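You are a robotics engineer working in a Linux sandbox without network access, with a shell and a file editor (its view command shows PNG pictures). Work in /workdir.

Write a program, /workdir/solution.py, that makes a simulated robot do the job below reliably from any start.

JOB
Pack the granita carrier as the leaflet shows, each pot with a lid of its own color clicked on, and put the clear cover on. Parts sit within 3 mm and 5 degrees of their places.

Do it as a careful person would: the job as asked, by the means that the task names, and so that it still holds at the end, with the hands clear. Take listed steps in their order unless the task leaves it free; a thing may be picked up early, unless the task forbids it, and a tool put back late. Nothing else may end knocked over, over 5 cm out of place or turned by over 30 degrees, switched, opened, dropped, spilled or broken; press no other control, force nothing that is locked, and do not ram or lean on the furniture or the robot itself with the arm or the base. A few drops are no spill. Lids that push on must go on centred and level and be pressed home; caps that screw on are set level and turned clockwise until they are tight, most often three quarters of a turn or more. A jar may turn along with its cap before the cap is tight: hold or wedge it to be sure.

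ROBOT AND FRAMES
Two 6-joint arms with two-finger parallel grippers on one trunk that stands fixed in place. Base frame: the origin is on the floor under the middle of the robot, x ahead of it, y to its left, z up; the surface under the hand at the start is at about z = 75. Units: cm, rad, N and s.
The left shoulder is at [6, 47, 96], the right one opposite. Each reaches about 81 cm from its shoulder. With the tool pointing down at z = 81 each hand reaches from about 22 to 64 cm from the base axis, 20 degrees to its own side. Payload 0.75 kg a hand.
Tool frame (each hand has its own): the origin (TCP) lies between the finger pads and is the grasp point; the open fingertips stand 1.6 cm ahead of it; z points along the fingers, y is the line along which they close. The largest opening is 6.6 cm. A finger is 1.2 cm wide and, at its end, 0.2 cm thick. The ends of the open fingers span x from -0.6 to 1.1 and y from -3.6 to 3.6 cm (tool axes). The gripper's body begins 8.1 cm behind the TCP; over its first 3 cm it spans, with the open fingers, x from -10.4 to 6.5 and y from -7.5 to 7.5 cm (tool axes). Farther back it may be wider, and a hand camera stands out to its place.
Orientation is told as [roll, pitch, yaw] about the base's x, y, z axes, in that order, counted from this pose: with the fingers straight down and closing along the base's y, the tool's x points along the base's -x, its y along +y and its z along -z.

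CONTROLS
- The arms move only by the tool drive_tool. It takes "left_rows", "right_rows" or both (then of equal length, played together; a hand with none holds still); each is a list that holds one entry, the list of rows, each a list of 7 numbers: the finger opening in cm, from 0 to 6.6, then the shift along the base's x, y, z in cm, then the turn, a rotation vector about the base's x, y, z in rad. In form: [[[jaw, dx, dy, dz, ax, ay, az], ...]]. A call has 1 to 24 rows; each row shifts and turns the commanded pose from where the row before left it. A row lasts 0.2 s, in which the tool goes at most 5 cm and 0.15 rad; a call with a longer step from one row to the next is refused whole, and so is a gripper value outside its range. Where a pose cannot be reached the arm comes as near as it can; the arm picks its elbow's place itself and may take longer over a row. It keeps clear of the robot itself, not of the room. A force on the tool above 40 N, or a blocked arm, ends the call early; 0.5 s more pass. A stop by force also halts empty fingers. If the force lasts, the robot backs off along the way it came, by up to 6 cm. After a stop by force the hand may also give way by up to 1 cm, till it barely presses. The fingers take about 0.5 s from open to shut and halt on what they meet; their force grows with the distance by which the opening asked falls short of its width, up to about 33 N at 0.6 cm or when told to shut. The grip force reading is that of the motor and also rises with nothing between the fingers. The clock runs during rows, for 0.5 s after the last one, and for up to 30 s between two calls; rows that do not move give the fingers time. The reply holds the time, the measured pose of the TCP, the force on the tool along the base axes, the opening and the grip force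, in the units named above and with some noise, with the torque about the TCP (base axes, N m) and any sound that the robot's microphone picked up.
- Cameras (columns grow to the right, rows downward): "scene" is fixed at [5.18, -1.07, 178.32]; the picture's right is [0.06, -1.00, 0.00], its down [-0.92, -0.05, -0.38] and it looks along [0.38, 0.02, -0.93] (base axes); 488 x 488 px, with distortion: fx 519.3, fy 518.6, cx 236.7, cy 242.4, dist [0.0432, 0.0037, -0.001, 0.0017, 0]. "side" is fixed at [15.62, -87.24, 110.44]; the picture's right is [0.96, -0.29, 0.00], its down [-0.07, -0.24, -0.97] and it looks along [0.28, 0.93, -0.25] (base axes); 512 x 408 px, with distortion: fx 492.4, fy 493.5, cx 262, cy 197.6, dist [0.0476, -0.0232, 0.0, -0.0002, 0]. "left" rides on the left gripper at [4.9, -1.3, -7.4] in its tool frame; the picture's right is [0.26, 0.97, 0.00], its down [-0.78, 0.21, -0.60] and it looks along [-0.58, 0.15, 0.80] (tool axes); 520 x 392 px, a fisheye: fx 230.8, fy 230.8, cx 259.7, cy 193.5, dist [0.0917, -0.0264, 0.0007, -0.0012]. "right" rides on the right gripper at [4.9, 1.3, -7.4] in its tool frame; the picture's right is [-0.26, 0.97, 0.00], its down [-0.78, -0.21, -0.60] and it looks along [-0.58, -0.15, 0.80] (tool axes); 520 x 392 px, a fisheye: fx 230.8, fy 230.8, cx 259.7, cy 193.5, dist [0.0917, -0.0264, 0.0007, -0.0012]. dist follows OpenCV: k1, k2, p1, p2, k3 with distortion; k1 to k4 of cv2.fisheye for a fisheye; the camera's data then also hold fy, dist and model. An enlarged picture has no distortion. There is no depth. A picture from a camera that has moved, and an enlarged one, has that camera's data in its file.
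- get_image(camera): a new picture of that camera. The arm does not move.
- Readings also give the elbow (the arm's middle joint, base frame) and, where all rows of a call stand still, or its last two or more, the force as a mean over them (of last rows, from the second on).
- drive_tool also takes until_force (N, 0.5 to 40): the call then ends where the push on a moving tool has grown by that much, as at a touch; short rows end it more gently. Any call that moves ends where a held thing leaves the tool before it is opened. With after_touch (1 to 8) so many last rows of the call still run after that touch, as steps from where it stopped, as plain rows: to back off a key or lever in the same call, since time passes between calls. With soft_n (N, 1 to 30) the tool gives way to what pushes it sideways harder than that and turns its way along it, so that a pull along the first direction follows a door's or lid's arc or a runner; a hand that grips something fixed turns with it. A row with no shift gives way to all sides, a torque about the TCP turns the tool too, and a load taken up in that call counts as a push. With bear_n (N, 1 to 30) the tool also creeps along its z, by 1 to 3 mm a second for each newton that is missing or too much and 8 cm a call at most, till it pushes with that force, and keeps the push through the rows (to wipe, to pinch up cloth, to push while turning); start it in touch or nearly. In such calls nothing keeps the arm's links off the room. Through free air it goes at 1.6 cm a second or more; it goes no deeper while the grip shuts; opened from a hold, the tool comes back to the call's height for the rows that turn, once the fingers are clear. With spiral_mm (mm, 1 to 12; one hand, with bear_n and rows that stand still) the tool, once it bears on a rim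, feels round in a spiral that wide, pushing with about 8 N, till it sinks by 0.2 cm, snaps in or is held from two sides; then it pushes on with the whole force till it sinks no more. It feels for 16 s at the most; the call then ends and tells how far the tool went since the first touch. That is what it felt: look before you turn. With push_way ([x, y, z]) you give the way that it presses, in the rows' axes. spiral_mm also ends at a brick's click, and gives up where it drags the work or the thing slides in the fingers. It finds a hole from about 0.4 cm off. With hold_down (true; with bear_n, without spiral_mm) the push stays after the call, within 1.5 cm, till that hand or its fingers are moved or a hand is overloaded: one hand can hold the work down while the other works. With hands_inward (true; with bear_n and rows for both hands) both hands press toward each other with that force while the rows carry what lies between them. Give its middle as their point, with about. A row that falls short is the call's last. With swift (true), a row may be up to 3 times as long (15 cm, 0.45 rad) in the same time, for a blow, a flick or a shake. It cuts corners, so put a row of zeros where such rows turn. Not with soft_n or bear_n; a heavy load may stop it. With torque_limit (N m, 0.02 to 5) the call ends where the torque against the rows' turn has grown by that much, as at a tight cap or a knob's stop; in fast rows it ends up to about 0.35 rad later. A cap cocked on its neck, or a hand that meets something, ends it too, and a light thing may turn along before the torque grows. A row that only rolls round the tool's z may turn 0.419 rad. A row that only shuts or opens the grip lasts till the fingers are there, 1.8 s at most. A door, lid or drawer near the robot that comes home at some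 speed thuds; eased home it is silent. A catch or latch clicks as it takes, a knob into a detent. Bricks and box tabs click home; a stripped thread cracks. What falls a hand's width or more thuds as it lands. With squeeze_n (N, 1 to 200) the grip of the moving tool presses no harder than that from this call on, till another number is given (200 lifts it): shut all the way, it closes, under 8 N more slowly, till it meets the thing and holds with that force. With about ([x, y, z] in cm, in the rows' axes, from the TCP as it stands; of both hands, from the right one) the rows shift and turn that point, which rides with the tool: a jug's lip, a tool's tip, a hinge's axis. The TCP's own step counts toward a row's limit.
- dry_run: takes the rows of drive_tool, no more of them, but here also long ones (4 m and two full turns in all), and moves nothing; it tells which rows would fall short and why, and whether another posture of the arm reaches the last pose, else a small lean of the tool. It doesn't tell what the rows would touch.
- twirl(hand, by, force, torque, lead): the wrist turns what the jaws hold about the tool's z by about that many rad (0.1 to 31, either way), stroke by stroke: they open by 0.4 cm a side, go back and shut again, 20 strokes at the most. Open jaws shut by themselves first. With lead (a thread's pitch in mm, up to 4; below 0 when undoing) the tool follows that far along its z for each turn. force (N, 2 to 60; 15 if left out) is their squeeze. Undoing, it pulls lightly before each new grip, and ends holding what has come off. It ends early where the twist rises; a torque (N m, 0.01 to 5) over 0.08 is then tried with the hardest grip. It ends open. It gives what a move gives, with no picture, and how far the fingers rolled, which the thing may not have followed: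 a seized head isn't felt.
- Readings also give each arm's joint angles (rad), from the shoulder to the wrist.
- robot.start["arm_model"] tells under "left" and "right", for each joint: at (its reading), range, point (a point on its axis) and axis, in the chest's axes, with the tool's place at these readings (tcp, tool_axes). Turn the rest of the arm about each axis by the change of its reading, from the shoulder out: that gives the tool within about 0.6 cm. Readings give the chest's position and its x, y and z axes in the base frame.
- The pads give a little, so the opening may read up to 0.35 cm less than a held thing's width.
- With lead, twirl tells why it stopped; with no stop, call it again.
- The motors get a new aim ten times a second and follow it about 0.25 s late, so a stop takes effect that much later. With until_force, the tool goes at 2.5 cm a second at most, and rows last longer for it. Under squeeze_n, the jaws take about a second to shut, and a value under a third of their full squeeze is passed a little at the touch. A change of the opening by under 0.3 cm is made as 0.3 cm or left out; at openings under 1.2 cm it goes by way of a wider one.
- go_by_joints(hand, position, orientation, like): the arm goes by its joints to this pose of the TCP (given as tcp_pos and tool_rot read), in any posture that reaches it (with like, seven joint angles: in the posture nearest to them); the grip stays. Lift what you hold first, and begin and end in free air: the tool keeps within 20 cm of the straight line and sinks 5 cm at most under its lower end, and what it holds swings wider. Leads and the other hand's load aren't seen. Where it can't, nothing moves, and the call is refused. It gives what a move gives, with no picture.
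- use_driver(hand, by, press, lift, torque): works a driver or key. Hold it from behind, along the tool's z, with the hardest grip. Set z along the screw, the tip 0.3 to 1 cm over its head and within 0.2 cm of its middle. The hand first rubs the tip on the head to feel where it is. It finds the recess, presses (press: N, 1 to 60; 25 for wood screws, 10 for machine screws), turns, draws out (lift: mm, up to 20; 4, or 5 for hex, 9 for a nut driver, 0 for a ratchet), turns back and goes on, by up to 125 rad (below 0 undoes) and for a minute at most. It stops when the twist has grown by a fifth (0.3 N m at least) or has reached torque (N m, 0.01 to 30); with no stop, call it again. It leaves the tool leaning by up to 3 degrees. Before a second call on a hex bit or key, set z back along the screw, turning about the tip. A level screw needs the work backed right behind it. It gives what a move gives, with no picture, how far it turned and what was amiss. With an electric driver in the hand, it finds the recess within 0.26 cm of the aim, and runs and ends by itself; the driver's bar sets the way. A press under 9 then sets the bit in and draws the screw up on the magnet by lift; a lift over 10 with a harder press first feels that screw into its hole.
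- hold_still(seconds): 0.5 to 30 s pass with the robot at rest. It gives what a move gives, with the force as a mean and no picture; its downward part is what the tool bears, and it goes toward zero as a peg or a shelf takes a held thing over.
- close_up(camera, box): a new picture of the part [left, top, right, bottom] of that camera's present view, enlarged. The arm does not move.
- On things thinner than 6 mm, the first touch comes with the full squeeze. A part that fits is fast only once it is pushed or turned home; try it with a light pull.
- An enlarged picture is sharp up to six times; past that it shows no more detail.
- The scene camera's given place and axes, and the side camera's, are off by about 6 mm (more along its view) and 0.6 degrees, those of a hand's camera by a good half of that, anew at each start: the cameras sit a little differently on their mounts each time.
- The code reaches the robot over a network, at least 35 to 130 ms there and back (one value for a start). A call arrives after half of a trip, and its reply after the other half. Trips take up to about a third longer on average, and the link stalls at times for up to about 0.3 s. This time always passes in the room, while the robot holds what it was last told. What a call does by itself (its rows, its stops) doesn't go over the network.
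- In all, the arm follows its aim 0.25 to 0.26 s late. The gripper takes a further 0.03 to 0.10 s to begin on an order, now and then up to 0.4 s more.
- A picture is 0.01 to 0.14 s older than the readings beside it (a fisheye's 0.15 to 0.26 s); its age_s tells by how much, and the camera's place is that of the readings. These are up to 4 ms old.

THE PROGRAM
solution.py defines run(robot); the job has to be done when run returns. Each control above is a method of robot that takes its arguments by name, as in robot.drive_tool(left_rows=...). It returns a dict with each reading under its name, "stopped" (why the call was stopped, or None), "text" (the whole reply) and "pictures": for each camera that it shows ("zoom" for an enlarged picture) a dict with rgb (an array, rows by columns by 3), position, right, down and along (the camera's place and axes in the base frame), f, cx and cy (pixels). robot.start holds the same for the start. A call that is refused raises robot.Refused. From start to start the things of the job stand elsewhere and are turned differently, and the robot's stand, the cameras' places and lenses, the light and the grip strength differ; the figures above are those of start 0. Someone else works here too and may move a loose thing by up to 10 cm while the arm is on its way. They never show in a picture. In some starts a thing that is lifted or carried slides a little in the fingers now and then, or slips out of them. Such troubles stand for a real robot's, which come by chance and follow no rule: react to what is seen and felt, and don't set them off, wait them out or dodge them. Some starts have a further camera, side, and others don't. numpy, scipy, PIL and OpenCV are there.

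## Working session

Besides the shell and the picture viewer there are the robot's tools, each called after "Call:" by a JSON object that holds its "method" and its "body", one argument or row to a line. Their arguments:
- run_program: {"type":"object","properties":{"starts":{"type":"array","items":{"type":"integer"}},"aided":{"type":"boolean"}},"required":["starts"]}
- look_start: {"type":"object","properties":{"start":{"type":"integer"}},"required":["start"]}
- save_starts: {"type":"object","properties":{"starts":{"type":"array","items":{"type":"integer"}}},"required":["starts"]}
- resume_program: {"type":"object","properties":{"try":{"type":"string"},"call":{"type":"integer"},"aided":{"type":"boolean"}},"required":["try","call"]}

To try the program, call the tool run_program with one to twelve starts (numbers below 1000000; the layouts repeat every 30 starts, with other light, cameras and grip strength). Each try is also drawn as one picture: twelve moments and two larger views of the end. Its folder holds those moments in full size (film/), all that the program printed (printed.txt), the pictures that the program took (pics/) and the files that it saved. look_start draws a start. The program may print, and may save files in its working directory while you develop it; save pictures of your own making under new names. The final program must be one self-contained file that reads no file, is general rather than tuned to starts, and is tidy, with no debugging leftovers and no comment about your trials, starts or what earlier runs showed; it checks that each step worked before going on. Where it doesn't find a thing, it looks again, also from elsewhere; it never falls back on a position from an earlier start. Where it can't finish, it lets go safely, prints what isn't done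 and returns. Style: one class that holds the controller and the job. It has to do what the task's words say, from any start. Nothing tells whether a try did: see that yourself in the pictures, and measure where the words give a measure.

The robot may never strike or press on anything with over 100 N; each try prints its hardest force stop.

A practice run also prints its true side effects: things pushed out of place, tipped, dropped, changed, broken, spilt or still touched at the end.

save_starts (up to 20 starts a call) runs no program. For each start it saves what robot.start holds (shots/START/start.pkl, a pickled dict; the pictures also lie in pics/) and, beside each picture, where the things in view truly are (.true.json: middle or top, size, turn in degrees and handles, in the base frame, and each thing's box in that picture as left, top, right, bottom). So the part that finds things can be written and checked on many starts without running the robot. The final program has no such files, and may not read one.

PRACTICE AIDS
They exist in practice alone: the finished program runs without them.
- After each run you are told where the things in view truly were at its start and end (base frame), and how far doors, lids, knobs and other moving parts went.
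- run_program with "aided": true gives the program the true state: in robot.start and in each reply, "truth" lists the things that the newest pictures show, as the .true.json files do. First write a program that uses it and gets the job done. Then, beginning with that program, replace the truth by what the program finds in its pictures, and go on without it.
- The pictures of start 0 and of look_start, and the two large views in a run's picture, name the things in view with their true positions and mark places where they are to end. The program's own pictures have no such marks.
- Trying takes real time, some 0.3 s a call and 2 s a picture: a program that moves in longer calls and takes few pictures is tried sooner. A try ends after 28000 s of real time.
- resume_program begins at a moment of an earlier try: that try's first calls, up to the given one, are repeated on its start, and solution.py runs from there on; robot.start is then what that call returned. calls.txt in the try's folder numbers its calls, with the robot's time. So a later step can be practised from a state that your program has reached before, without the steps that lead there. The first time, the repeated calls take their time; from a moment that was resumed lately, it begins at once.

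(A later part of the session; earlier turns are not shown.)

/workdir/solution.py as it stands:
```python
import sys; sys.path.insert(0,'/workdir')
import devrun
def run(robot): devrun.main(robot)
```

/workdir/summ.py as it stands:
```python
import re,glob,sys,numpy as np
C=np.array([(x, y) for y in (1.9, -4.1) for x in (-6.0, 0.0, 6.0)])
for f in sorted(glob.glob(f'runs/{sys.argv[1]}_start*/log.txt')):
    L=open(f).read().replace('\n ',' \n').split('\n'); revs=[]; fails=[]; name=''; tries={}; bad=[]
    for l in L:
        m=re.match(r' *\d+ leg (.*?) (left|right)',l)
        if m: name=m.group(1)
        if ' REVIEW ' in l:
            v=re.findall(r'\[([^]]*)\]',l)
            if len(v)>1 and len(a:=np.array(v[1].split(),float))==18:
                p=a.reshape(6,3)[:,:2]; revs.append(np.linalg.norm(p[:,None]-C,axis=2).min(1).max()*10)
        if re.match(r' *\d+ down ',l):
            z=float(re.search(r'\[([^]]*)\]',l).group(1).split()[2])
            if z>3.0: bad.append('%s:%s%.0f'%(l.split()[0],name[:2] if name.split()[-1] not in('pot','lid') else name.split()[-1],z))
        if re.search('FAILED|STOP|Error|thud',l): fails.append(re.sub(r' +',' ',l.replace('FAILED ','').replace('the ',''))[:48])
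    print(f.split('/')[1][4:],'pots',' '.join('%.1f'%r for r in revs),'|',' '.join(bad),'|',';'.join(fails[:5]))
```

```bash
cd /workdir && cat src/j_handling.py
```

```text
    # ------------------------------------------------------------------------
    # Taking and placing
    # ------------------------------------------------------------------------

    def hover(self, arm, T, height):
        return within_reach(arm.shoulder, raised(T, height), FULL_REACH - 0.1)

    def descend(self, arm, goal, point, step, steer=0.6, push=0.5):
        """Lowers a point of the tool in steps, straight above where it is in the goal pose, till it is there or rests.

        It rests when it has stayed behind its aim by push (cm). Returns how far above the goal it is.
        """
        bias, owed = arm.bias, 0.0
        for _ in range(40):
            error = apply(goal, point) - apply(arm.tool.T, point)
            if error[2] > -0.08 or owed > push:
                break
            drop = min(step, 0.2) if owed > 0.2 else np.clip(-error[2], 0.15, step)
            if self.nudge(arm, np.r_[np.clip(steer * error[:2], -0.6 * drop, 0.6 * drop), -drop], point):
                break
            sunk = apply(goal, point)[2] - error[2] - apply(arm.tool.T, point)[2]
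            owed = max(0.0, owed + drop - 1.3 * sunk)
            bias = bias if owed > 0.1 else arm.bias
        arm.bias = bias
        return apply(arm.tool.T, point)[2] - apply(goal, point)[2]

    def locate(self, arm, thing):
        """Finds with the hand's camera exactly where a thing stands that the hand is about to take."""
        base, view = chain(thing)[-1], self.picture(arm.camera)
        if base is thing or not thing.period or thing.name == "cover":
            mover = thing if thing.name == "cover" else base
            free, targets = [(mover, sliding(mover, 0.6, 4 * (mover is thing)))], [thing]
        else:
            free = [(base, sliding(base, 0.6, 4)), (thing, spread([0.3, 0.05, 0], [4, 0, 0.5]))]
            targets = [base, thing]
        arm.tool.T = arm.reckoned
        result = self.observe(arm, [view], targets, free, (24, 12, 6, 3))
        if result.share[0] < 0.35:
            raise Failed(f"the {label(base)} is not where it was")
        gone = [other for other in self.missed(view)
                if norm(gap(arm.tool.T, other.T)[:2]) < 20 and not among(other, [self.rack, *self.doubted])]
        if gone:
            self.doubted += gone
            raise Failed(f"the {label(gone[0])} seems to have been moved")

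    def grip(self, leg):
        """Goes to a thing and closes the fingers on it."""
        arm, thing = leg.arm, leg.thing

        def grasp():
            T = world(thing)
            upright = planar(*apply(T, (0, 0, thing.tips))[:2], T[2, 3], yaw_of(T))
            return (T if is_lying(thing) else upright) @ leg.turn @ leg.grip

        arm.jaw, depth = leg.opening, grip_depth(thing)
        self.travel(arm, self.hover(arm, grasp(), depth + 4))
        self.locate(arm, thing)
        self.move(arm, [self.hover(arm, grasp(), depth + 0.8)], 1.2)
        self.locate(arm, thing)
        if leg.opening < thing.width + 1.2:
            self.align(arm, raised(grasp(), depth + 0.2), PAD)
        if self.descend(arm, grasp(), PAD, 0.7, 0.8) > 0.5:
            raise Failed(f"the fingers met something beside the {label(thing)}")
        self.set_jaw(arm, 0, 6, squeeze_n=thing.squeeze)
        offset = apply(inverse(arm.tool.T), apply(grasp(), PAD)) - PAD
        self.note("gripped", offset, arm.width)
        if not self.grips(arm, thing):
            raise Failed(f"the fingers did not close on the {label(thing)}")
        thing.T, thing.parent, arm.held = pose(offset * [1, 0, 1]) @ inverse(leg.grip), arm.tool, thing

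    @staticmethod
    def grips(arm, thing):
        return -min(0.45, 0.6 * thing.width) < arm.width - thing.width < 0.3

    def watch(self, arm, seat):
        """Measures how the held thing lies in the fingers and where the hand is against the seat."""
        thing, bases = arm.held, chain(seat.parent)[::-1]
        if not self.grips(arm, thing):
            raise Failed(f"the {label(thing)} has slipped out")
        views = [self.picture(arm.camera)]
        free = list(zip(bases, (STAYING if thing.name == "cover" else SHIFTING, spread([0.06, 0.06, 0], 0))))
        if bases:
            points = np.r_[mark(bases[0]), mark(thing)]
            views.append(self.zoom(self.scene, points))
            if seat.parent is self.carrier and is_slab(thing):
                views += self.side_views(points)
            self.observe(arm, views, bases, free, (20, 10, 5))
        before = thing.T
        find_slide(views, thing, self.in_sight())
        self.note("slide", twist(inverse(before) @ thing.T))
        play = spread([0.12, 0.08, 0.12], [2, 1.2, 2 * (thing.period > 0)])
        result = self.observe(arm, views, [thing, *bases], [(thing, play), *free], (6, 4, 3))
        if result.share[0] < 0.35 or bases and result.share[1] < (0.25 if thing.name == "cover" else 0.45):
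            raise Failed(f"the {label(thing)} or its place is not where it should be")

    def align(self, arm, goal, point):
        """Shifts the tool till a point of it is where it is in the goal pose."""
        for _ in range(6):
            error = apply(goal, point) - apply(arm.tool.T, point)
            if norm(error[:2]) < 0.06 and error[2] > -0.2:
                break
            self.nudge(arm, np.r_[0.7 * error[:2], np.clip(0.6 * error[2], -0.4, 0.1)], point)

    @staticmethod
    def goal(leg, height=0.0):
        """The tool pose that holds the thing so far above the end of its leg."""
        return raised(world(leg.end), height) @ leg.end_turn @ inverse(leg.thing.T)

    def error(self, leg):
        """The shift and turn by which the held thing is off the end of its leg."""
        return gap(world(leg.end) @ leg.end_turn, world(leg.thing))

    def line_up(self, leg):
        """Brings the held thing exactly over the mouth of its seat."""
        arm, depth = leg.arm, leg.end.depth
        self.move(arm, [self.goal(leg, depth + 1.4)], 1.0)
        self.watch(arm, leg.end)
        if norm(wrist_of(self.goal(leg, depth)) - arm.shoulder) > FULL_REACH + 0.5:
            raise Failed(f"the {label(leg.thing)} has turned in the fingers")
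        self.move(arm, [self.goal(leg, depth + 1.4), self.goal(leg, depth + 0.7)], 0.36)
        self.align(arm, self.goal(leg, depth + 0.2), leg.thing.T[:3, 3])
        self.note("aligned", self.error(leg))

    def slide_in(self, leg):
        """Lowers the held thing into a close seat. True if it is home, or so far in that it can be let go."""
        arm, thing, depth = leg.arm, leg.thing, leg.end.depth
        self.line_up(leg)
        if self.descend(arm, self.goal(leg, max(depth - 1.0, 0)), thing.T[:3, 3], 0.16) < 0.3:
            self.descend(arm, self.goal(leg, -0.15), thing.T[:3, 3], 0.45, push=0.45)
        error = self.error(leg)
        self.note("down", error, arm.force)
        if 0.3 < error[2] < depth - 1.1:
            self.watch(arm, leg.end)
            ends = apply(inverse(world(leg.end)) @ world(thing), [(s * thing.points[:, 0].max(), 0, 0) for s in SIGNS])
            self.note("part way", ends.ravel()[:5])
            return (ends[:, 2] < depth - 1.2).all() and (abs(ends[:, 1]) < 0.25).all()
        return error[2] < 0.3 and norm(error[:2]) < 0.35

    def set_in(self, leg):
        """Lowers a pot to just above the floor of its cell, since a push on the floor would make it stray."""
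        arm, foot = leg.arm, leg.thing.T[:3, 3]
        self.move(arm, [self.goal(leg, leg.end.depth + 0.7)], 1.0)
        self.align(arm, self.goal(leg, leg.end.depth), foot)
        if self.descend(arm, self.goal(leg, 0.3), foot, 0.6, push=0.6) > 0.4:
            return False
        self.align(arm, self.goal(leg, 0.1), foot)
        self.note("down", self.error(leg), arm.force)
        return True

    def click_on(self, leg):
        """Sets the held lid on its pot and presses a little past the snap. The pot turns it level in the fingers."""
        arm, lid = leg.arm, leg.thing
        self.line_up(leg)
        goal, foot = self.goal(leg), lid.T[:3, 3]
        height = self.descend(arm, raised(goal, 0.1), foot, 0.16, push=0.4)
        self.note("down", self.error(leg), arm.force)
        if height > 0.3:
            return False
        self.clicked, bias = False, arm.bias
        for _ in range(12):
            last, error = self.clicked, apply(goal, foot) - apply(arm.tool.T, foot)
            stopped = self.nudge(arm, np.r_[np.clip(error[:2], -0.25, 0.25), -0.45], foot)
            if stopped or last or arm.force[2] > 36 or error[2] > 0.5:
                break
        self.note("press", (apply(arm.tool.T, foot) - apply(goal, foot)) * 10, arm.force, self.clicked)
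        lid.T, arm.bias = inverse(arm.tool.T) @ planar(*world(lid)[:3, 3], yaw_of(world(lid))), bias
        self.relax(arm)
        return self.clicked

    def centre(self, arm, pot):
        """Carries a pot, by the lid that is fast on it, to the middle of its cell."""
        foot = apply(arm.held.T, (0, 0, -LID_SEAT))
        middle = apply(self.carrier.T, (*cell_of(pot), FLOOR + 0.15))
        goal = pose(middle - apply(arm.tool.T, foot)) @ arm.tool.T
        for _ in range(3):
            rise = apply(goal, foot)[2] - apply(arm.tool.T, foot)[2]
            if rise > 0.03:
                self.nudge(arm, np.array([0, 0, min(rise + 0.1, 0.3)]), foot)
        self.align(arm, goal, foot)
        self.note("centred", (apply(arm.tool.T, foot) - middle) * 10)
        pot.T = planar(*apply(inverse(self.carrier.T) @ arm.tool.T, foot)[:2], FLOOR)

    def put(self, leg):
        """Carries the held thing to the end of its leg and lets go of it there."""
        arm, thing, seat = leg.arm, leg.thing, leg.end
        tops = [world(other)[2, 3] + other.height for other in self.obstacles() if among(chain(seat)[-1], chain(other))]
        self.travel(arm, self.hover(arm, self.goal(leg), max([seat.depth + 1, *(tops - world(seat)[2, 3])]) + 1))
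        self.watch(arm, seat)
        if seat.parent is None:
            self.move(arm, [self.goal(leg, 1.0)], 1.0)
            if placed := self.descend(arm, self.goal(leg, 0.3), thing.T[:3, 3], 0.35, push=0.7) < 0.4:
                self.descend(arm, self.goal(leg, -0.3), thing.T[:3, 3], 0.25, push=0.35)
        else:
            insert = dict(pot=self.set_in, lid=self.click_on).get(thing.name, self.slide_in)
            for _ in range(3):
                if placed := insert(leg):
                    break
                self.move(arm, [raised(arm.tool.T, seat.depth + 1.0 - self.error(leg)[2])], 0.6)
        if not placed:
            raise Failed(f"the {label(thing)} did not go into place")
        if thing.name == "lid" and seat.parent:
            self.centre(arm, seat.parent)
        self.let_go(arm, seat.parent)

    def let_go(self, arm, parent):
        """Opens the fingers and withdraws them, for a slab in the carrier a little aside to where its face shows."""
        thing = arm.held
        thing.T, thing.parent, arm.held = (inverse(world(parent)) if parent else np.eye(4)) @ world(thing), parent, None
        if is_lying(thing):
            thing.T = planar(*apply(thing.T, (0, 0, 2.7))[:2], TABLE, np.arctan2(*thing.T[1::-1, 2])) @ POT_LYING
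        elif parent is None:
            thing.T = planar(*thing.T[:2, 3], TABLE, yaw_of(thing.T))
        elif not thing.period:
            thing.T = planar(0, 0, LID_SEAT) if thing.name == "lid" else planar(*thing.T[:2, 3], FLOOR)
        self.set_jaw(arm, openings(thing)[0], 4)
        above = self.hover(arm, arm.tool.T, grip_depth(thing) + 2.5)
        aside = within_reach(arm.shoulder, above @ pose((0, -3 * arm.side, 0)), FULL_REACH - 0.1)
        free = thing.period and clearance(aside, hand_points(round(arm.jaw, 1)), self.obstacles())[0] > 1
        self.move(arm, [above, aside] if free and parent is self.carrier else [above], 0.8)

    def inspect(self, arm, thing, seat):
        """Measures how a slab or the cover lies in its seat. Returns how high its highest end stands above its place."""
        nominal = min(seat.T @ turns_of(thing), key=lambda T: norm(gap(T, thing.T)[3:]))
        views, outcomes = [self.picture(arm.camera), self.zoom(self.scene, mark(self.carrier))], []
        if self.covered():
            self.observe(arm, views, [self.carrier], [], (6, 3))
        elif self.observe(arm, views, [self.carrier], [(self.carrier, SHIFTING)], (12, 6, 3)).share[0] < 0.45:
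            raise Failed("the carrier has moved")
        else:
            views += self.side_views(mark(self.carrier))
        for thing.T in (thing.T, *(raised(nominal, height) for height in (0, 0.7, 1.4, 2.1))):
            result = fit(views, [thing], self.in_sight(), [(thing, thing.play)], (8, 5, 3))
            outcomes.append((result.found[0] * result.share[0] ** 2, thing.T))
        thing.T = max(outcomes, key=lambda outcome: outcome[0])[1]
        self.note("RESULT", gap(nominal, thing.T), np.array([(a, 10 * gap(nominal, T)[2]) for a, T in outcomes]).ravel().round(1))
        self.show(views, [thing, self.carrier])
        return (apply(thing.T, thing.points) - apply(nominal, thing.points))[:, 2].max()

    def press_home(self, arm, thing):
        """Presses with the shut fingertips on a slab's top, toward its higher end."""
        tip = finger_tip(1)[0].vertices * [1, 0, 1]
        tip = tip[apply(arm.tool.T, tip)[:, 2].argmin()]
        top = apply(world(thing), (np.clip(100 * thing.T[2, 0], -3, 3), 0, thing.height))
        goal = pose(top - apply(arm.tool.T, tip)) @ arm.tool.T
        self.set_jaw(arm, 0, 4, squeeze_n=5)
        self.move(arm, [raised(goal, 1.0)], 0.8)
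        self.align(arm, raised(goal, 0.3), tip)
        self.descend(arm, raised(goal, FLOOR - thing.T[2, 3] - 0.3), tip, 0.3, push=0.9)
        self.note("pressed", (apply(arm.tool.T, tip) - top) * 10, arm.force)
        above = self.hover(arm, goal, 2.5)
        self.move(arm, [above], 0.8)
        self.set_jaw(arm, 3, 3, squeeze_n=200)

    def note(self, *args):
        pass

    def show(self, *args):
        pass
```

```bash
cd /workdir && cat src/k_job.py
```

```text
    # ------------------------------------------------------------------------
    # The job
    # ------------------------------------------------------------------------

    def prepare(self):
        """Finds the things, calibrates the arms on the carrier, and reads the leaflet."""
        self.scene = self.make_camera("scene")
        for thing in self.on_table():
            lose(thing)
        for arm in self.arms:
            arm.sightings = []
            self.park(arm)
            self.find_fingers(arm)
        self.survey()
        layout = read_layout(self.zoom(self.scene, mark(self.leaflet)), self.leaflet)
        if sorted(layout) != sorted(2 * FLAVOURS):
            raise Failed("the leaflet can't be read")
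        before = self.carrier.T
        for arm in self.arms:
            self.calibrate(arm)
        self.park(arm)
        self.tie_scene(before)
        feet = [apply(thing.T, thing.points[thing.points[:, 2] < 1]) for thing in self.on_table()]
        self.border = ConvexHull(np.vstack(feet)[:, :2]).equations
        self.steps = self.list_seats(layout)

    def draw_near(self):
        """Pulls the carrier a little nearer by its front wall, which is held like a divider."""
        self.carrier.tries += 1
        side = np.sign(apply(inverse(self.carrier.T), (0, 0, TABLE))[1])
        pulls = np.array([pose(length * side * self.carrier.T[:3, 1]) for length in np.arange(0.5, 4.1, 0.5)])
        free = np.cumprod(clearance(pulls @ self.carrier.T, self.carrier.points, self.obstacles(self.carrier)) > 0.5).sum()
        wall = make_thing("long divider", None, planar(0, 7.4 * side, 1.9), self.carrier)
        here = self.stop(wall, make_seat(world(wall), depth=2.0), 2.8)
        leg = self.leg(here, here)
        self.note("draw", free, leg.cost)
        if free and np.isfinite(leg.cost):
            arm, grasp = leg.arm, world(wall) @ leg.turn @ leg.grip
            arm.jaw = leg.opening
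            self.travel(arm, self.hover(arm, grasp, 4))
            self.observe(arm, [self.picture(arm.camera)], [self.carrier], [(self.carrier, SHIFTING)], (20, 10, 5))
            grasp = world(wall) @ leg.turn @ leg.grip
            if self.descend(arm, grasp, PAD, 0.7, 0.8) < 0.5:
                self.set_jaw(arm, 0, 6, squeeze_n=15)
                self.move(arm, [pulls[free - 1] @ arm.tool.T], 0.4)
                self.carrier.T = pulls[free - 1] @ self.carrier.T
                self.set_jaw(arm, leg.opening, 4)
            self.move(arm, [self.hover(arm, arm.tool.T, 4)], 0.8)
            self.survey()

    def recover(self):
        """After a mishap: takes stock of what the hands hold, clears them away and looks at everything anew."""
        for arm in self.arms:
            if arm.held and not self.grips(arm, arm.held):
                lose(arm.held)
                arm.held = None
            if not arm.held and not arm.parked:
                self.set_jaw(arm, max(arm.jaw, arm.width + 0.6), 3)
        self.survey()

    def carry(self, leg):
        """Brings a thing over one leg. A hand and grip that fail are less likely to be chosen again."""
        self.note("leg", label(leg.thing), leg.arm.hand, np.arccos(-leg.grip[2, 2]) / DEG, leg.cost, world(leg.end)[:3, 3])
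        place = None
        try:
            if not is_held(leg.thing):
                self.grip(leg)
                self.move(leg.arm, [self.hover(leg.arm, leg.arm.tool.T, 3.5)], 0.8)
            place = world(leg.end)[:3, 3]
            self.put(leg)
        except Failed:
            leg.thing.setbacks.append((leg.arm, leg.grip, place))
            raise
        leg.thing.relays += leg.end.home is None
        self.doubted = []

    def candidates(self, seat):
        """The things that could fill a seat; but one that is in a hand or astray in the carrier is dealt with first."""
        packed = [one.filled for step in self.steps for one in step]
        loose = [thing for thing in self.all_of(seat.name, seat.colour) if not (among(thing, packed) or world(thing)[2, 3] < 0)]
        return [thing for thing in loose if is_held(thing)] or [thing for thing in loose if thing.parent is self.carrier] or loose

    def pack(self, seat):
        """One leg toward filling a seat."""
        if not (things := self.candidates(seat)):
            raise Failed(f"no {label(seat)} is to be found")
        pots = [pot for pot in self.all_of("pot") if pot.parent is self.carrier]
        if seat.name == "lid" and seat.parent is self.carrier:
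            seat.parent = min(pots, key=lambda pot: norm(pot.T[:2, 3] - seat.T[:2, 3]))
            seat.T = planar(0, 0, LID_SEAT)
        cells = [make_seat(one.T, one.parent, one.depth) for one in self.steps[self.done] if one.name == "pot"
                 and one is not seat and all(norm(pot.T[:2, 3] - one.T[:2, 3]) > 3 for pot in pots)]
        leg = self.plan(things, seat, cells)
        if not np.isfinite(leg.cost):
            raise Failed(f"no hand can bring the {label(seat)} to its place")
        self.carry(leg)
        if leg.end.home and (not leg.thing.period or self.settle(leg.arm, leg.thing, seat)):
            seat.filled, self.mishaps = leg.thing, 0

    def settle(self, arm, thing, seat):
        """Makes sure that a slab or the cover is fully down. One that stays up is taken again, twice at most."""
        for _ in range(0 if thing.name == "cover" else 3):
            if self.inspect(arm, thing, seat) < 0.3:
                return True
            self.press_home(arm, thing)
        thing.tries += 1
        return self.inspect(arm, thing, seat) < (0.55 if thing.name == "cover" else 0.3) or thing.tries > 2

    def review(self, seats):
        """Measures from above, with the hands away, where the things of some seats are, and whether they are all there."""
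        for arm in self.arms:
            self.park(arm)
        view, things = self.zoom(self.scene, mark(self.carrier)), [seat.filled for seat in seats]
        movers = [thing.parent if thing.name == "lid" else thing for thing in things]
        free = [(self.carrier, STAYING if self.covered() else SHIFTING), *((thing, thing.play) for thing in movers)]
        result = fit([view], [self.carrier, *things], self.in_sight(), free, (10, 5, 3))
        self.show([view], [self.carrier, *things])
        self.note("REVIEW", result.share, np.array([thing.T[:3, 3] for thing in movers]).ravel())
        if result.share[0] < 0.45 and not self.covered():
            raise Failed("the carrier has moved")
        for seat, thing, share in zip(seats, things, result.share[1:]):
            if share < 0.4 and (thing.paint == "grey" or judge(view, thing, self.in_sight()).match < 0.45):
                lose(thing)
                seat.filled = None
                raise Failed(f"the {label(thing)} is not in its place")

    def recentre(self, lid):
        """Takes a pot by its lid and moves it to the middle of its cell."""
        pot = lid.parent
        pot.tries += 1
        places = (pot.T, planar(*cell_of(pot), FLOOR))
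        stops = [self.stop(lid, make_seat(T @ lid.T, self.carrier, 0.7, cost), openings(lid)[0]) for cost, T in enumerate(places)]
        leg = min((self.leg(stop, stop) for stop in stops), key=lambda leg: leg.cost)
        self.note("recentre", label(lid), pot.T[:2, 3], leg.cost)
        if np.isfinite(leg.cost):
            self.grip(leg)
            self.centre(leg.arm, pot)
            self.let_go(leg.arm, pot)

    def advance(self):
        """Does the next piece of work. Pots are trued up after each lid, while the fingers still have room."""
        if not self.steps:
            return self.prepare()
        idle = not any(arm.held for arm in self.arms)
        if idle and not self.carrier.tries and min(norm(self.carrier.T[:2, 3] - arm.shoulder[:2]) for arm in self.arms) > 68:
            return self.draw_near()
        step = self.steps[self.done]
        filled, empty = ([seat for seat in step if (seat.filled is None) == wanted] for wanted in (False, True))
        if not empty or filled and step[0].name == "lid" and idle:
            self.review(filled)
            for lid in (seat.filled for seat in filled if seat.name == "lid"):
                if lid.parent.tries < 3 and norm(lid.parent.T[:2, 3] - cell_of(lid.parent)) > 0.16 + 0.02 * lid.parent.tries:
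                    return self.recentre(lid)
        if empty:
            return self.pack(empty[0])
        self.done += 1

    def wind_up(self):
        """Puts down what a hand still holds, and takes both hands away."""
        for arm in self.arms:
            try:
                if arm.held and (spots := self.free_spots(arm.held)):
                    self.put(self.cheapest(self.starts(arm.held), [self.stop(arm.held, spot, 6.6) for spot in spots]))
                self.park(arm)
            except (Failed, self.robot.Refused) as reason:
                print(f"The {arm.hand} hand could not be cleared: {reason}.")

    def run(self):
        """Works through the steps. After a mishap it takes stock and goes on, unless mishaps keep coming."""
        upset = None
        while (not self.steps or self.done < len(self.steps)) and self.mishaps <= PATIENCE:
            try:
                if upset and self.steps:
                    self.recover()
                upset = None
                self.advance()
            except (Failed, self.robot.Refused) as reason:
                self.note("FAILED", reason)
                upset, self.mishaps = reason, self.mishaps + 1
        self.wind_up()
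        if upset:
            left = [label(seat) for step in self.steps for seat in step if seat.filled is None]
            print(f"Gave up: {upset}. Not packed: {', '.join(left) if self.steps else 'everything'}.")
```

```bash
cd /workdir && cat src/d_vision.py src/e_search.py
```

```text
# ----------------------------------------------------------------------------
# Cameras, and fitting the outlines of shapes to their pictures
# ----------------------------------------------------------------------------

def camera_pose(picture):
    T = np.eye(4)
    T[:3, :3] = Rotation.from_matrix(np.c_[picture["right"], picture["down"], picture["along"]]).as_matrix()
    T[:3, 3] = picture["position"]
    return T


def make_view(picture, camera):
    rgb = picture["rgb"].astype(np.float32)
    return Record(camera=camera, rgb=rgb, size=np.array(rgb.shape[1::-1]), dist=picture.get("dist"),
                  focal=np.array([picture["f"], picture.get("fy", picture["f"])]),
                  centre=np.array([picture["cx"], picture["cy"]]), fisheye=picture.get("model") == "fisheye",
                  tint=None, hues=None, only=None)


def fisheye_radius(k, angle):
    return angle * np.polyval([k[3], k[2], k[1], k[0], 1], angle ** 2)


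def distorted(k, xy):
    x, y = xy[..., 0], xy[..., 1]
    r2 = np.minimum(x * x + y * y, 1.0)
    gain = np.polyval([k[4], k[1], k[0], 1], r2)
    return np.stack([x * gain + 2 * k[2] * x * y + k[3] * (r2 + 2 * x * x),
                     y * gain + 2 * k[3] * x * y + k[2] * (r2 + 2 * y * y)], -1)


def project(view, points):
    """Pixels of points that are given in the camera's frame."""
    if view.fisheye:
        r = np.maximum(norm(points[..., :2]), 1e-9)
        angle = np.minimum(np.arctan2(r, points[..., 2]), 1.6)
        xy = points[..., :2] * (fisheye_radius(view.dist, angle) / r)[..., None]
    else:
        xy = points[..., :2] / np.maximum(points[..., 2:], 1e-3)
        if view.dist is not None:
            xy = distorted(view.dist, xy)
    return xy * view.focal + view.centre


def pixels(view, points):
    return project(view, apply(inverse(world(view.camera)), points))


def sight(view, uv):
    """Unit rays, in the base frame, through pixels."""
    xy = (uv - view.centre) / view.focal
    if view.fisheye:
        r, table = np.maximum(norm(xy), 1e-9), np.linspace(0, 1.6, 400)
        angle = np.interp(r, fisheye_radius(view.dist, table), table)
        rays = np.c_[xy * (np.sin(angle) / r)[:, None], np.cos(angle)]
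    else:
        ideal = xy
        for _ in range(0 if view.dist is None else 4):
            ideal = ideal + xy - distorted(view.dist, ideal)
        rays = np.c_[ideal, np.ones(len(xy))]
    return rays / norm(rays)[:, None] @ world(view.camera)[:3, :3].T


def in_picture(view, uv, margin=3):
    inside = ((uv > margin) & (uv < view.size - 1 - margin)).all(-1)
    return inside & (norm((uv - view.centre) / view.focal) < 1.12) if view.fisheye else inside


def outline(view, thing, things):
    """The visible outline points of a thing, and how the colour changes across each: in even light, shade and glint."""
    T, eye = world(thing), world(view.camera)[:3, 3]
    local_eye = apply(inverse(T), eye)
    rows = []
    for part in thing.shape:
        facing = np.einsum("nki,ni->nk", part.faces, local_eye - part.points) > 0
        rim = facing[:, 0] != facing[:, 1]
        rows.append(np.c_[part.points[rim], part.tangents[rim], part.faces[rim].sum(1), np.full(rim.sum(), part.paint)])
    rows = np.vstack(rows)
    rows = rows[in_picture(view, pixels(view, apply(T, rows[:, :3])))]
    uv, along, out = (pixels(view, apply(T, rows[:, :3] + step)) for step in (0, 0.01 * rows[:, 3:6], 0.01 * rows[:, 6:9]))
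    normal = (along - uv)[:, ::-1] * [1, -1]
    normal *= (np.sign(((out - uv) * normal).sum(1)) / np.maximum(norm(normal), 1e-9))[:, None]
    reach = norm(apply(T, rows[:, :3]) - eye)
    probes = np.vstack([uv + offset * normal for offset in (-2.0, -0.3, 0.3, 2.5)])
    depth, paint, owner = (a.reshape(4, -1) for a in cast(things, eye, sight(view, probes)))
    own = [t is thing for t in things].index(True)
    keep = ((owner[1] == own) & (paint[0] == rows[:, 9]) & (paint[1] == rows[:, 9]) & (paint[2] == paint[3])
            & (depth[1] > reach - 0.6) & (depth[2] > reach - 0.15))
    inner, outer, grey = paint[1], paint[2], paint[1] == PAINTS.index("grey")
    glossy = grey | (inner >= PAINTS.index("red")) & (outer != PAINTS.index("table"))
    ground = np.where(inner[:, None] >= FIRST_HUE, LOG_SHADE[outer], LOG_PAINT[outer])
    change = np.stack([LOG_PAINT[outer] - LOG_PAINT[inner], ground - LOG_PAINT[inner],
                       ground - np.where(glossy[:, None], LOG_GLINT[inner], LOG_PAINT[inner])], 1)
    change -= 0.6 * change.mean(2, keepdims=True)
    keep &= (grey | (norm(change[:, 0]) > 0.2)) & (inner != outer)
    return rows[keep, :3], uv[keep], normal[keep], change[keep]


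def trace(view, thing, things, reach, most=500):
    """For outline points of a thing: the best three edges that the picture has across each."""
    found = outline(view, thing, things)
    chosen = np.linspace(0, len(found[0]) - 1, min(most, len(found[0]))).astype(int)
    points, uv, normal, change = (a[chosen] for a in found)
    if not len(points):
        return None
    steps = np.arange(-reach - 3, reach + 3.01, 0.5)
    grid = uv[:, None] + steps[:, None] * normal[:, None]
    side = (normal[:, ::-1] * [1, -1])[:, None]
    colours = sum(cv2.remap(view.rgb, (grid + k * side).astype(np.float32), None, cv2.INTER_LINEAR,
                            borderMode=cv2.BORDER_REPLICATE) for k in (-1, 0, 1)) / 3
    slope = 2 * gaussian_filter1d(colours, 1.6, axis=1, order=1)
    log_slope = slope / (gaussian_filter1d(colours, 4.0, axis=1) + 12)
    log_slope -= 0.6 * log_slope.mean(2, keepdims=True)
    size = norm(change).T[..., None]
    response = np.einsum("nkc,nvc->vnk", log_slope, change) / size
    likeness = np.clip(response / (norm(log_slope) + 1e-6), 0, 1)
    quality = (np.clip(response / np.maximum(size, 0.2) / 0.14, 0, 1) * likeness ** 3).max(0)
    strength = norm(gaussian_filter1d(colours ** 2, 1.6, axis=1, order=1)) * likeness.max(0)
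    left, mid, right = strength[:, :-2], strength[:, 1:-1], strength[:, 2:]
    peak = (mid > left) & (mid >= right) & in_picture(view, grid[:, 1:-1], 1) & (abs(steps[1:-1]) <= reach + 1)
    score = np.where(peak & (quality[:, 1:-1] > 0.2), quality[:, 1:-1], 0)
    offset = steps[1:-1] + 0.25 * (left - right) / np.minimum(left - 2 * mid + right, -1e-6)
    best = np.argsort(-score * (1 - 0.3 * abs(steps[1:-1]) / reach), axis=1)[:, :3]
    score, offset = np.take_along_axis(score, best, 1), np.take_along_axis(offset, best, 1)
    distance = norm(apply(world(thing), points).mean(0) - world(view.camera)[:3, 3])
    return Record(view=view, thing=thing, points=points, normal=normal, score=score,
                  near=max(1.2, 0.06 * view.focal[0] / distance),
                  across=(uv * normal).sum(1)[:, None] + np.where(score > 0, offset, 0))


def misfit(edges, free):
    """Distances (px) from outline points to their edges, and the derivatives by the free frames."""
    view, T = edges.view, world(edges.thing)
    eye = world(view.camera)
    points = apply(T, edges.points)
    local = apply(inverse(eye), points)
    level = (project(view, local + 0.002 * np.r_[np.zeros((1, 3)), np.eye(3)][:, None]) * edges.normal).sum(2)
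    gradient = (level[1:] - level[0]).T / 0.002 @ eye[:3, :3].T
    J = np.zeros((len(points), 6 * len(free)))
    for k, (node, _) in enumerate(free):
        sign = among(node, chain(edges.thing)) - among(node, chain(view.camera))
        if sign:
            N = world(node)
            moment = np.cross(points - N[:3, 3], gradient)
            J[:, 6 * k:6 * k + 6] = sign * np.c_[gradient @ N[:3, :3], moment @ N[:3, :3]]
    return edges.across - level[0][:, None], J


def find_slide(views, thing, things):
    """Tries every slide and turn of a held thing between the pads, and takes the one that the pictures bear out best."""
    shifts, turns = np.linspace(-0.9, 0.9, 25), np.linspace(-10, 10, 27) * DEG
    moves = np.stack(np.meshgrid(shifts, 0, shifts, 0, turns, 0), -1).reshape(-1, 6)
    support = -np.minimum(0.5 * norm(moves / spread(0.12, 1.0)) ** 2, 7.0)
    for edges in filter(None, (trace(view, thing, things, 20, 120) for view in views)):
        error, J = misfit(edges, [(thing, None)])
        support += (edges.score / (1 + ((error - (moves @ J.T)[..., None]) / 1.5) ** 4)).max(2).sum(1)
    move = moves[support.argmax()]
    thing.T = thing.T @ pose(move[:3], move[3:])


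def fit(views, targets, things, free, reaches=(12, 5, 3)):
    """Moves the free frames, each within its spread, till the targets' outlines lie on the pictures' edges.

    Returns the information matrix of the frames and, per target, how much of its outline was found.
    """
    origins = [node.T.copy() for node, _ in free]
    prior = np.diag(np.concatenate([1 / np.maximum(sigma, 1e-5) ** 2 for _, sigma in free]))
    for reach in reaches:
        traces = [edges for view in views for thing in targets
                  if among(thing, view.only or things) and (edges := trace(view, thing, view.only or things, reach))]
        for width in np.geomspace(0.6 * reach, max(0.2 * reach, 0.7), 5):
            H = prior.copy()
            g = prior @ np.concatenate([twist(inverse(node.T) @ T) for (node, _), T in zip(free, origins)])
            for edges in traces:
                error, J = misfit(edges, free)
                belief = edges.score * np.exp(-0.5 * (error / width) ** 2)
                belief /= belief.sum(1, keepdims=True) + 0.15
                weight = 1 / (1.0 + 0.5 * width ** 2)
                H += weight * J.T @ (J * belief.sum(1)[:, None])
                g += weight * J.T @ (belief * error).sum(1)
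            step = np.linalg.solve(H, g).reshape(-1, 6)
            for (node, _), move in zip(free, step):
                node.T = node.T @ pose(move[:3], move[3:])
    tally = np.zeros((len(targets), 2))
    for edges in traces:
        close = (abs(misfit(edges, free)[0]) < edges.near) & (edges.score > 0)
        tally[[t is edges.thing for t in targets].index(True)] += close.any(1).sum(), len(close)
    return Record(information=H, found=tally[:, 0], share=tally[:, 0] / np.maximum(tally[:, 1], 1), traces=traces)



# ----------------------------------------------------------------------------
# Finding things by their colours
# ----------------------------------------------------------------------------

GRID = 0.4
AREA = np.stack(np.meshgrid(np.arange(16, 96, GRID), np.arange(-62, 56, GRID), indexing="ij"), -1)


def chroma(logs):
    return (logs[..., 0] - logs[..., 2]) / 2 ** 0.5 + 1j * (logs @ [-1, 2, -1]) / 6 ** 0.5


def table_tint(view):
    """The colour that the grey table has in a picture: the commonest bright and nearly neutral one."""
    spots = AREA[25:130:2, 50:235:2].reshape(-1, 2)
    uv = pixels(view, np.c_[spots, np.full(len(spots), TABLE)])
    colours = view.rgb[tuple(uv[in_picture(view, uv)].round().astype(int).T[::-1])]
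    if len(colours) < 50:
        return np.array(PAINT["table"], float)
    colours = colours[colours.sum(1) >= np.percentile(colours.sum(1), 40)]
    tints = chroma(np.log(colours + 12))
    samples = tints[::len(tints) // 60 + 1]
    alike = abs(tints - samples[:, None]) < 0.05
    return np.median(colours[alike[np.argmax(alike.sum(1) * np.maximum(0.45 - abs(samples), 0.01))]], 0)


def hues(view):
    """Per pixel the paint whose hue it has, or 0 where it is white, grey or black."""
    if view.hues is None:
        balanced = cv2.GaussianBlur(view.rgb, (0, 0), 0.7) * PAINT["table"] / view.tint
        tint = chroma(np.log(balanced + 12))
        nearest = abs(np.angle(tint[..., None] / chroma(LOG_PAINT[FIRST_HUE:]))).argmin(2)
        view.hues = np.where(abs(tint) > 0.19, nearest + FIRST_HUE, 0)
    return view.hues


def footprint(corners, yaw, hollow):
    """A matched filter: what lies inside the outline counts, and what lies just round it counts against."""
    size = int(norm(corners).max() / GRID) + 5
    inside = np.zeros((2 * size + 1,) * 2, np.uint8)
    turned_corners = corners @ pose(turn=(0, 0, yaw))[:2, :2].T / GRID + size
    cv2.fillConvexPoly(inside, cv2.convexHull((16 * turned_corners[:, ::-1]).round().astype(np.int32)), 1, shift=4)
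    around = cv2.dilate(inside, disc(1.3)) - inside
    if hollow:
        inside -= cv2.erode(inside, disc(1.6))
    return (inside / inside.sum() - 0.7 * around / around.sum()).astype(np.float32)


def disc(radius):
    return cv2.getStructuringElement(cv2.MORPH_ELLIPSE, (2 * int(radius / GRID) + 1,) * 2)


def guesses(view, thing, others, most, rest=np.eye(4)):
    """Poses on the table, likeliest first, at which the picture has the thing's colour in about its outline."""
    printed = thing.name == "leaflet"
    corners = apply(rest, np.vstack([part.vertices for part in thing.shape if PAINTS[part.paint] == thing.paint]))
    middle = (corners.min(0) + corners.max(0)) / 2
    mask = np.isin(hues(view), [PAINTS.index(paint) for paint in (("blue", "teal", *FLAVOURS) if printed else [thing.paint])])
    expected = cast(others, world(view.camera)[:3, 3], sight(view, np.c_[columns, rows].astype(float)))[1]
    mask[rows, columns] = expected != hues(view)[rows, columns]
    levels = middle[2] + np.ptp(corners[:, 2]) * np.array([0] if printed else [-0.2, 0.5])
    maps = [pixels(view, np.dstack([AREA, np.full(AREA.shape[:2], TABLE + z)])).astype(np.float32) for z in levels]
    seen = np.mean([cv2.remap(mask.astype(np.float32), uv, None, cv2.INTER_LINEAR) for uv in maps], 0)
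    if thing.paint == "wood":
        expanse = cv2.blur(seen, (int(15 / GRID),) * 2) > 0.8
        seen[cv2.dilate(expanse.astype(np.uint8), disc(9)) > 0] *= 0.3
    if printed:
        yaws = np.arange(-130, -49, 10) * DEG
    else:
        yaws = np.zeros(1) if thing.period == 0 and tilt_of(rest) < 0.1 else np.arange(0, 180, 7.5) * DEG
    filters = [footprint((corners - middle)[:, :2], yaw, thing.name == "carrier") for yaw in yaws]
    scores = np.array([cv2.filter2D(seen, -1, kernel) for kernel in filters])
    best, found = scores.max(0), []
    while len(found) < most and best.max() > 0.2:
        i, j = np.unravel_index(best.argmax(), best.shape)
        for half_turn in (0, np.pi) if thing.period > np.pi and not printed or tilt_of(rest) > 0.1 else (0,):
            found.append(planar(*AREA[i, j], TABLE, yaws[scores[:, i, j].argmax()] + half_turn)
                         @ pose((-middle[0], -middle[1], 0)) @ rest)
        best[norm(AREA - AREA[i, j]) < 0.5 * np.ptp(corners[:, :2], axis=0).max()] = 0
    return found


def judge(view, thing, things):
    """How well the picture's colours bear a thing out.

    match: the share of its visible colour that is right; spill: the share of its surround that has its colour
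    for no other reason; visible and shown: the share of it, and the pixels of it, that are in view.
    """
    eye, (low, high) = world(view.camera)[:3, 3], bounds([part for part in thing.shape if part.paint >= FIRST_HUE])
    uv = pixels(view, apply(world(thing), list(itertools.product(*zip(low - 0.8, high + 0.8)))))
    first, last = np.maximum(uv.min(0), -view.size / 2), np.minimum(uv.max(0), 1.5 * view.size)
    step = max(np.sqrt(np.prod(np.maximum(last - first, 1)) / 3000), 0.7)
    grid = np.stack(np.meshgrid(*[np.arange(a, max(b, a + 1), step) for a, b in zip(first, last)]), -1)
    uv = grid.reshape(-1, 2)
    rays = sight(view, uv)
    depth, own, _ = cast([thing], eye, rays)
    behind, without, _ = cast([other for other in things if other is not thing], eye, rays)
    inside = in_picture(view, uv)
    seen = hues(view)[tuple(np.where(inside[:, None], uv, 0).round().astype(int).T[::-1])]
    coloured = own >= FIRST_HUE
    near = cv2.dilate(coloured.reshape(grid.shape[:2]).astype(np.uint8), np.ones((7, 7), np.uint8)).ravel() > 0
    shown = coloured & inside & (depth < behind)
    around = near & ~coloured & inside & (without != PAINTS.index(thing.paint))
    return Record(match=(seen == own)[shown].sum() / max(shown.sum(), 1),
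                  spill=(seen == PAINTS.index(thing.paint))[around].sum() / max(around.sum(), 1),
                  visible=shown.sum() / max(coloured.sum(), 1), shown=shown.sum() * step ** 2)


def read_layout(view, leaflet):
    """The colours that the leaflet's picture from above shows in the carrier's cells."""
    layout = []
    for x, y in CELLS:
        spots = [on_leaflet(x + dx, y + dy) for dx, dy in itertools.product((-1.2, 0, 1.2), repeat=2)]
        uv = np.clip(pixels(view, apply(world(leaflet), spots)), 0, view.size - 1).round().astype(int)
        layout.append(PAINTS[np.bincount(hues(view)[uv[:, 1], uv[:, 0]]).argmax()])
    return layout
```

```bash
cd /workdir && cp -r src src_v6 && ls runs | grep 038 && python3 summ.py 038 | cut -c1-220 | head -80; cat lg.py; cat res.sh; cat devrun.py
```

```text
038_start65
038_start66
038_start67
038_start68
038_start69
038_start70
038_start71
038_start72
038_start73
038_start74
038_start75
038_start76
start65 pots  |  |  74 no hand can bring long divider to its place ; 76 no hand can bring long divider to its place ; 78 no hand can bring long divider to its place ; 80 no hand can bring long divider to its place ; 82 n
start66 pots 0.8 1.5 | 185:sh16 213:sh9 | 283 fingers did not close on short divider ;308 short divider has turned in fingers 
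start67 pots 2.3 1.6 |  | 398 red pot is not where it was ;604 there is no free way for arm 
start68 pots 1.4 1.1 | 194:sh16 218:sh20 | 
start69 pots 1.0 1.4 | 102:lo12 | 565 yellow pot is not where it was 
start70 pots  |  | 326 green lid seems to have been moved ;583 green pot did not go into place ;588 no hand can bring green pot to its place ;590 no hand can bring green pot to its place ;592 no hand can bring green pot 
start71 pots 1.0 1.4 |  | 355 green pot is not where it was 
start72 pots 0.6 1.4 | 105:lo7 122:lo33 914:lid4 | 698 fingers met something beside red lid 
start73 pots 0.7 | 190:sh30 639:lid3 | 412 STOP stopped in row 6 (left hand): held thin;413 red pot has slipped out ;681 green lid did not go into place ;687 there is no free way for arm ;687 there is no free way for arm
start74 pots 5.9 1.5 | 103:lo7 | 
start75 pots 1.5 1.4 | 817:lid7 | 377 green pot is not where it was 
start76 pots 2.2 1.1 |  | 405 fingers met something beside green pot 
import sys,re
pat=sys.argv[2] if len(sys.argv)>2 else None
for l in open('/workdir/runs/'+sys.argv[1]+'/log.txt'):
    if l.startswith('  File') or re.match(r'^    \S|^     +[~^]',l) and not re.match(r'^ +\d+ ',l): continue
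    l=re.sub(r' +',' ',l).replace('[ ','[').replace(' ]',']').replace('stopped in row ','r').replace('; the commanded pose is now the measured one','').replace('it sank and bears again, or is held from two sides','sank/held').replace('tool went since the first touch','')
    if pat is None or re.search(pat,l): print(l.rstrip()[:230])
cat > /workdir/solution.py <<EE
import sys; sys.path.insert(0,'/workdir')
import devrun
def run(robot): devrun.main(robot,resume='/workdir/runs/$1/states/$(printf %04d $2).pkl')
EE
"""development harness: loads the sources, records every call"""
import os
os.environ['OMP_NUM_THREADS']=os.environ['OPENBLAS_NUM_THREADS']='1'
import glob,pickle,time,traceback,cv2,numpy as np
def load():
    src=''.join(open(f).read() for f in sorted(glob.glob('/workdir/src/*.py')))
    open('program.py','w').write(src); G={'__name__':'program'}; exec(compile(src,'program.py','exec'),G); return G
class Tap:
    def __init__(s,robot,log=None): s._r=robot; s.start=robot.start; s.Refused=robot.Refused; s.calls=[]; s.last=robot.start; s.log=log; s.truth={}
    def __getattr__(s,n):
        f=getattr(s._r,n)
        def call(**k):
            r=f(**k); s.calls.append((n,k,{a:b for a,b in r.items() if a!='pictures'}))
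            if 'time' in r: s.last=r
            if 'truth' in r and r.get('pictures'): s.truth=r['truth']
            if s.log:
                if r.get('stopped'): s.log('   STOP',r['stopped'])
                for line in r['text'].split('\n'):
                    if any(w in line.lower() for w in('sound','heard','click','thud')): s.log('   SOUND',line[:150])
            return r
        return call
class Dbg:
    """logs, and draws every fit"""
    def __init__(s,G):
        s.G=G; s.out=open('log.txt','w',buffering=1); s.n=0; s.tap=None; os.makedirs('dbg',exist_ok=True); np.set_printoptions(precision=2,suppress=True,linewidth=200)
    def log(s,*a): print('%4d'%(len(s.tap.calls) if s.tap else 0),*['%.2f'%x if isinstance(x,float) else x for x in a],file=s.out)
    def draw(s,view,things,targets,tag,scale=1):
        G=s.G; im=np.clip(view.rgb,0,255).astype(np.uint8)[:,:,::-1].copy()
        if scale!=1: im=cv2.resize(im,None,fx=scale,fy=scale,interpolation=cv2.INTER_CUBIC)
        for t in targets:
            e=G['trace'](view,t,view.only or things,3) if G['among'](t,view.only or things) else None
            if e:
                uv=G['pixels'](view,G['apply'](G['world'](t),e.points)); ok=((abs(G['misfit'](e,[])[0])<e.near)&(e.score>0)).any(1)
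                for u,o in zip(uv,ok): cv2.circle(im,tuple(np.round(((u+.5)*scale-.5)*4).astype(int)),3,(0,255,0) if o else (255,0,255),-1,cv2.LINE_AA,2)
        s.n+=1; cv2.putText(im,'%d %s'%(s.n,tag),(3,14),0,.5,(0,0,255),1,cv2.LINE_AA); cv2.imwrite('dbg/%03d.jpg'%s.n,im); return s.n
def state(P):
    import copy
    drop=('view','lens','robot')
    objs={}
    def enc(x):
        if type(x).__name__=='SimpleNamespace':
            if id(x) not in objs:
                objs[id(x)]=None; objs[id(x)]={k:enc(v) for k,v in vars(x).items() if k not in('view','lens','shape','hull','points')}
            return ('@',id(x))
        if isinstance(x,list): return [enc(v) for v in x]
        if isinstance(x,tuple): return tuple(enc(v) for v in x)
        return x
    root={k:enc(v) for k,v in vars(P).items() if k!='robot' and not callable(v)}
    return root,objs
def restore(G,st,start):
    root,objs=st; R={k:G['Record']() for k in objs}
    def dec(x):
        if isinstance(x,tuple) and len(x)==2 and isinstance(x[0],str) and x[0]=='@': return R[x[1]]
        if isinstance(x,list): return [dec(v) for v in x]
        if isinstance(x,tuple): return tuple(dec(v) for v in x)
        return x
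    for k,o in objs.items(): vars(R[k]).update({a:dec(b) for a,b in o.items()})
    P=G['Packer'].__new__(G['Packer']); vars(P).update({a:dec(b) for a,b in root.items()})
    for t in P.things: vars(t).update(G['kind'](t.name,t.colour)); vars(t).setdefault('original',None)
    for arm in P.arms:
        arm.tool.shape=G['hand_body']()
        for s,a,b,c in zip((-1,1),arm.tips,arm.roots,arm.limbs): a.shape,b.shape,c.shape=G['finger_tip'](s),G['finger_root'](s),G['limb'](30.)
    for cam in [P.scene]+[a.camera for a in P.arms]: cam.lens=G['make_view'](start[cam.name],cam)
    return P
def instrument(G,P,D,robot,base=0):
    U=np.array([10,10,10,57.3,57.3,57.3]); P.note=lambda *a:D.log(*[x*U if getattr(x,'shape',0)==(6,) else x for x in a])
    ob,pack=P.observe,P.advance; os.makedirs('states',exist_ok=True)
    def observe(arm,views,targets,free,*a,**k):
        before=[n.T.copy() for n,_ in free]; T0=arm.reckoned; r=ob(arm,views,targets,free,*a,**k)
        ns=[D.draw(v,P.in_sight(),targets,G['label'](targets[0])) for v in views] if not (targets[0] is P.carrier or targets[0] is P.rack and arm.held) else []
        if ns or not arm.held or r.share[0]<.6: D.log('  obs',ns,'share',r.share,'n',r.found.astype(int),'fix',G['gap'](T0,arm.tool.T)*U,*[x for (n,_),b in zip(free,before) for x in(getattr(n,'name','?')[:5],G['twist'](G['inverse'](b)@n.T)*U)],'w',arm.width); return r
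    P.show=lambda views,targets:D.log('  show',[D.draw(v,P.in_sight(),targets,G['label'](targets[0])) for v in views])
    def pack_(*a):
        n=base+len(D.tap.calls); pickle.dump((state(P),P._lenses),open('states/%04d.pkl'%n,'wb')); D.log('PACK step',P.done,'call',n,'t %.0f'%(time.time()-D.t0)); return pack(*a)
    P.observe,P.advance=observe,pack_
def main(robot,resume=None,body=None):
    G=load(); D=Dbg(G); D.t0=time.time(); D.tap=tap=Tap(robot,D.log)
    if resume:
        st,lenses=pickle.load(open(resume,'rb')); P=restore(G,st,lenses); P.robot=tap; P.doubted=[]; P.take_readings(robot.start) if 'left_tcp_pos' in robot.start else [setattr(a,'reckoned',np.linalg.inv(a.fix)@a.tool.T) for a in P.arms]
    else:
        P=G['Packer'](tap); lenses={k:{a:(b if a!='rgb' else np.zeros(b.shape,np.uint8)[:,:,:1]) for a,b in p.items()} for k,p in robot.start['pictures'].items()}
    P.__class__._lenses=lenses
    instrument(G,P,D,tap,int(resume[-8:-4]) if resume else 0)
    try: body(G,P,D) if body else P.run()
    except Exception: D.log(traceback.format_exc()[-1500:]); print('EXC',traceback.format_exc()[-200:])
    D.log('END t %.0f'%(time.time()-D.t0)); pickle.dump(tap.calls,open('calls.pkl','wb'))
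```

```bash
cd /workdir && python3 lg.py 038_start65 | head -70
```

```text
 0 PACK step 0 call 0 t 36
 12 seek carrier False 0.95 [51.31 -13.33] -79.24
 13 seek rack False 0.75 [36.98 -12.51] -89.92
 14 seek leaflet False 0.98 [65.44 -12.07] -95.87
 15 seek freezer pack False 0.72 [54.72 -30.23] 175.39
 18 seek freezer pack False 0.52 [40.18 -30.85] 173.53
 18 seek cover False 0.30 [0. 0.] 0.00
 19 seek spoon packet False 0.74 [33.64 -41.96] 92.33
 20 seek red pot False 0.92 [59.18 12.53] -0.00
 21 seek green pot False 0.85 [49.59 10.2] -0.00
 22 seek yellow pot False 0.92 [49.93 28.6] -0.00
 23 seek red pot False 0.92 [61.11 22.95] -0.00
 24 seek green pot False 0.90 [74.35 20.84] 0.00
 25 seek yellow pot False 0.89 [60.5 30.77] -0.00
 26 seek red lid False 0.94 [29.67 6.38] 0.00
 27 seek green lid False 0.98 [40.24 5.95] -0.00
 28 seek yellow lid False 0.94 [40.43 18.17] -0.00
 29 seek red lid False 0.97 [32.21 15.53] -0.00
 30 seek green lid False 0.93 [37.86 27.69] -0.00
 31 seek yellow lid False 0.97 [48.92 18.69] 0.00
 33 seek carrier False 0.95 [51.31 -13.33] -79.24
 33 seek cover False 0.30 [0. 0.] 0.00
 35 seek cover False 0.30 [0. 0.] 0.00
 38 seek cover False 0.68 [42.55 -12.82] 100.70
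 41 sighting 0.89
 43 sighting 0.92
 45 sighting 0.83
 47 sighting 0.79
 49 sighting 0.94
 51 sighting 0.91
 53 sighting 0.95
 57 sighting 0.97
 59 sighting 0.99
 61 sighting 0.99
 63 sighting 0.92
 65 sighting 0.96
 67 sighting 0.98
 69 sighting 0.97
 74 PACK step 0 call 74 t 669
 74 FAILED no hand can bring the long divider to its place
 76 seek carrier False 0.95 [51.82 -14.06] -79.66
 76 PACK step 0 call 76 t 695
 76 FAILED no hand can bring the long divider to its place
 78 seek carrier False 0.95 [51.82 -14.06] -79.66
 78 PACK step 0 call 78 t 717
 78 FAILED no hand can bring the long divider to its place
 80 seek carrier False 0.95 [51.82 -14.06] -79.66
 80 PACK step 0 call 80 t 738
 80 FAILED no hand can bring the long divider to its place
 82 seek carrier False 0.95 [51.82 -14.06] -79.66
 82 PACK step 0 call 82 t 756
 82 FAILED no hand can bring the long divider to its place
 84 seek carrier False 0.95 [51.82 -14.06] -79.66
 84 PACK step 0 call 84 t 777
 84 FAILED no hand can bring the long divider to its place
 86 seek carrier False 0.95 [51.82 -14.06] -79.66
 86 PACK step 0 call 86 t 801
 86 FAILED no hand can bring the long divider to its place
 88 seek carrier False 0.95 [51.82 -14.06] -79.66
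 88 PACK step 0 call 88 t 818
 88 FAILED no hand can bring the long divider to its place
 88 END t 820
```

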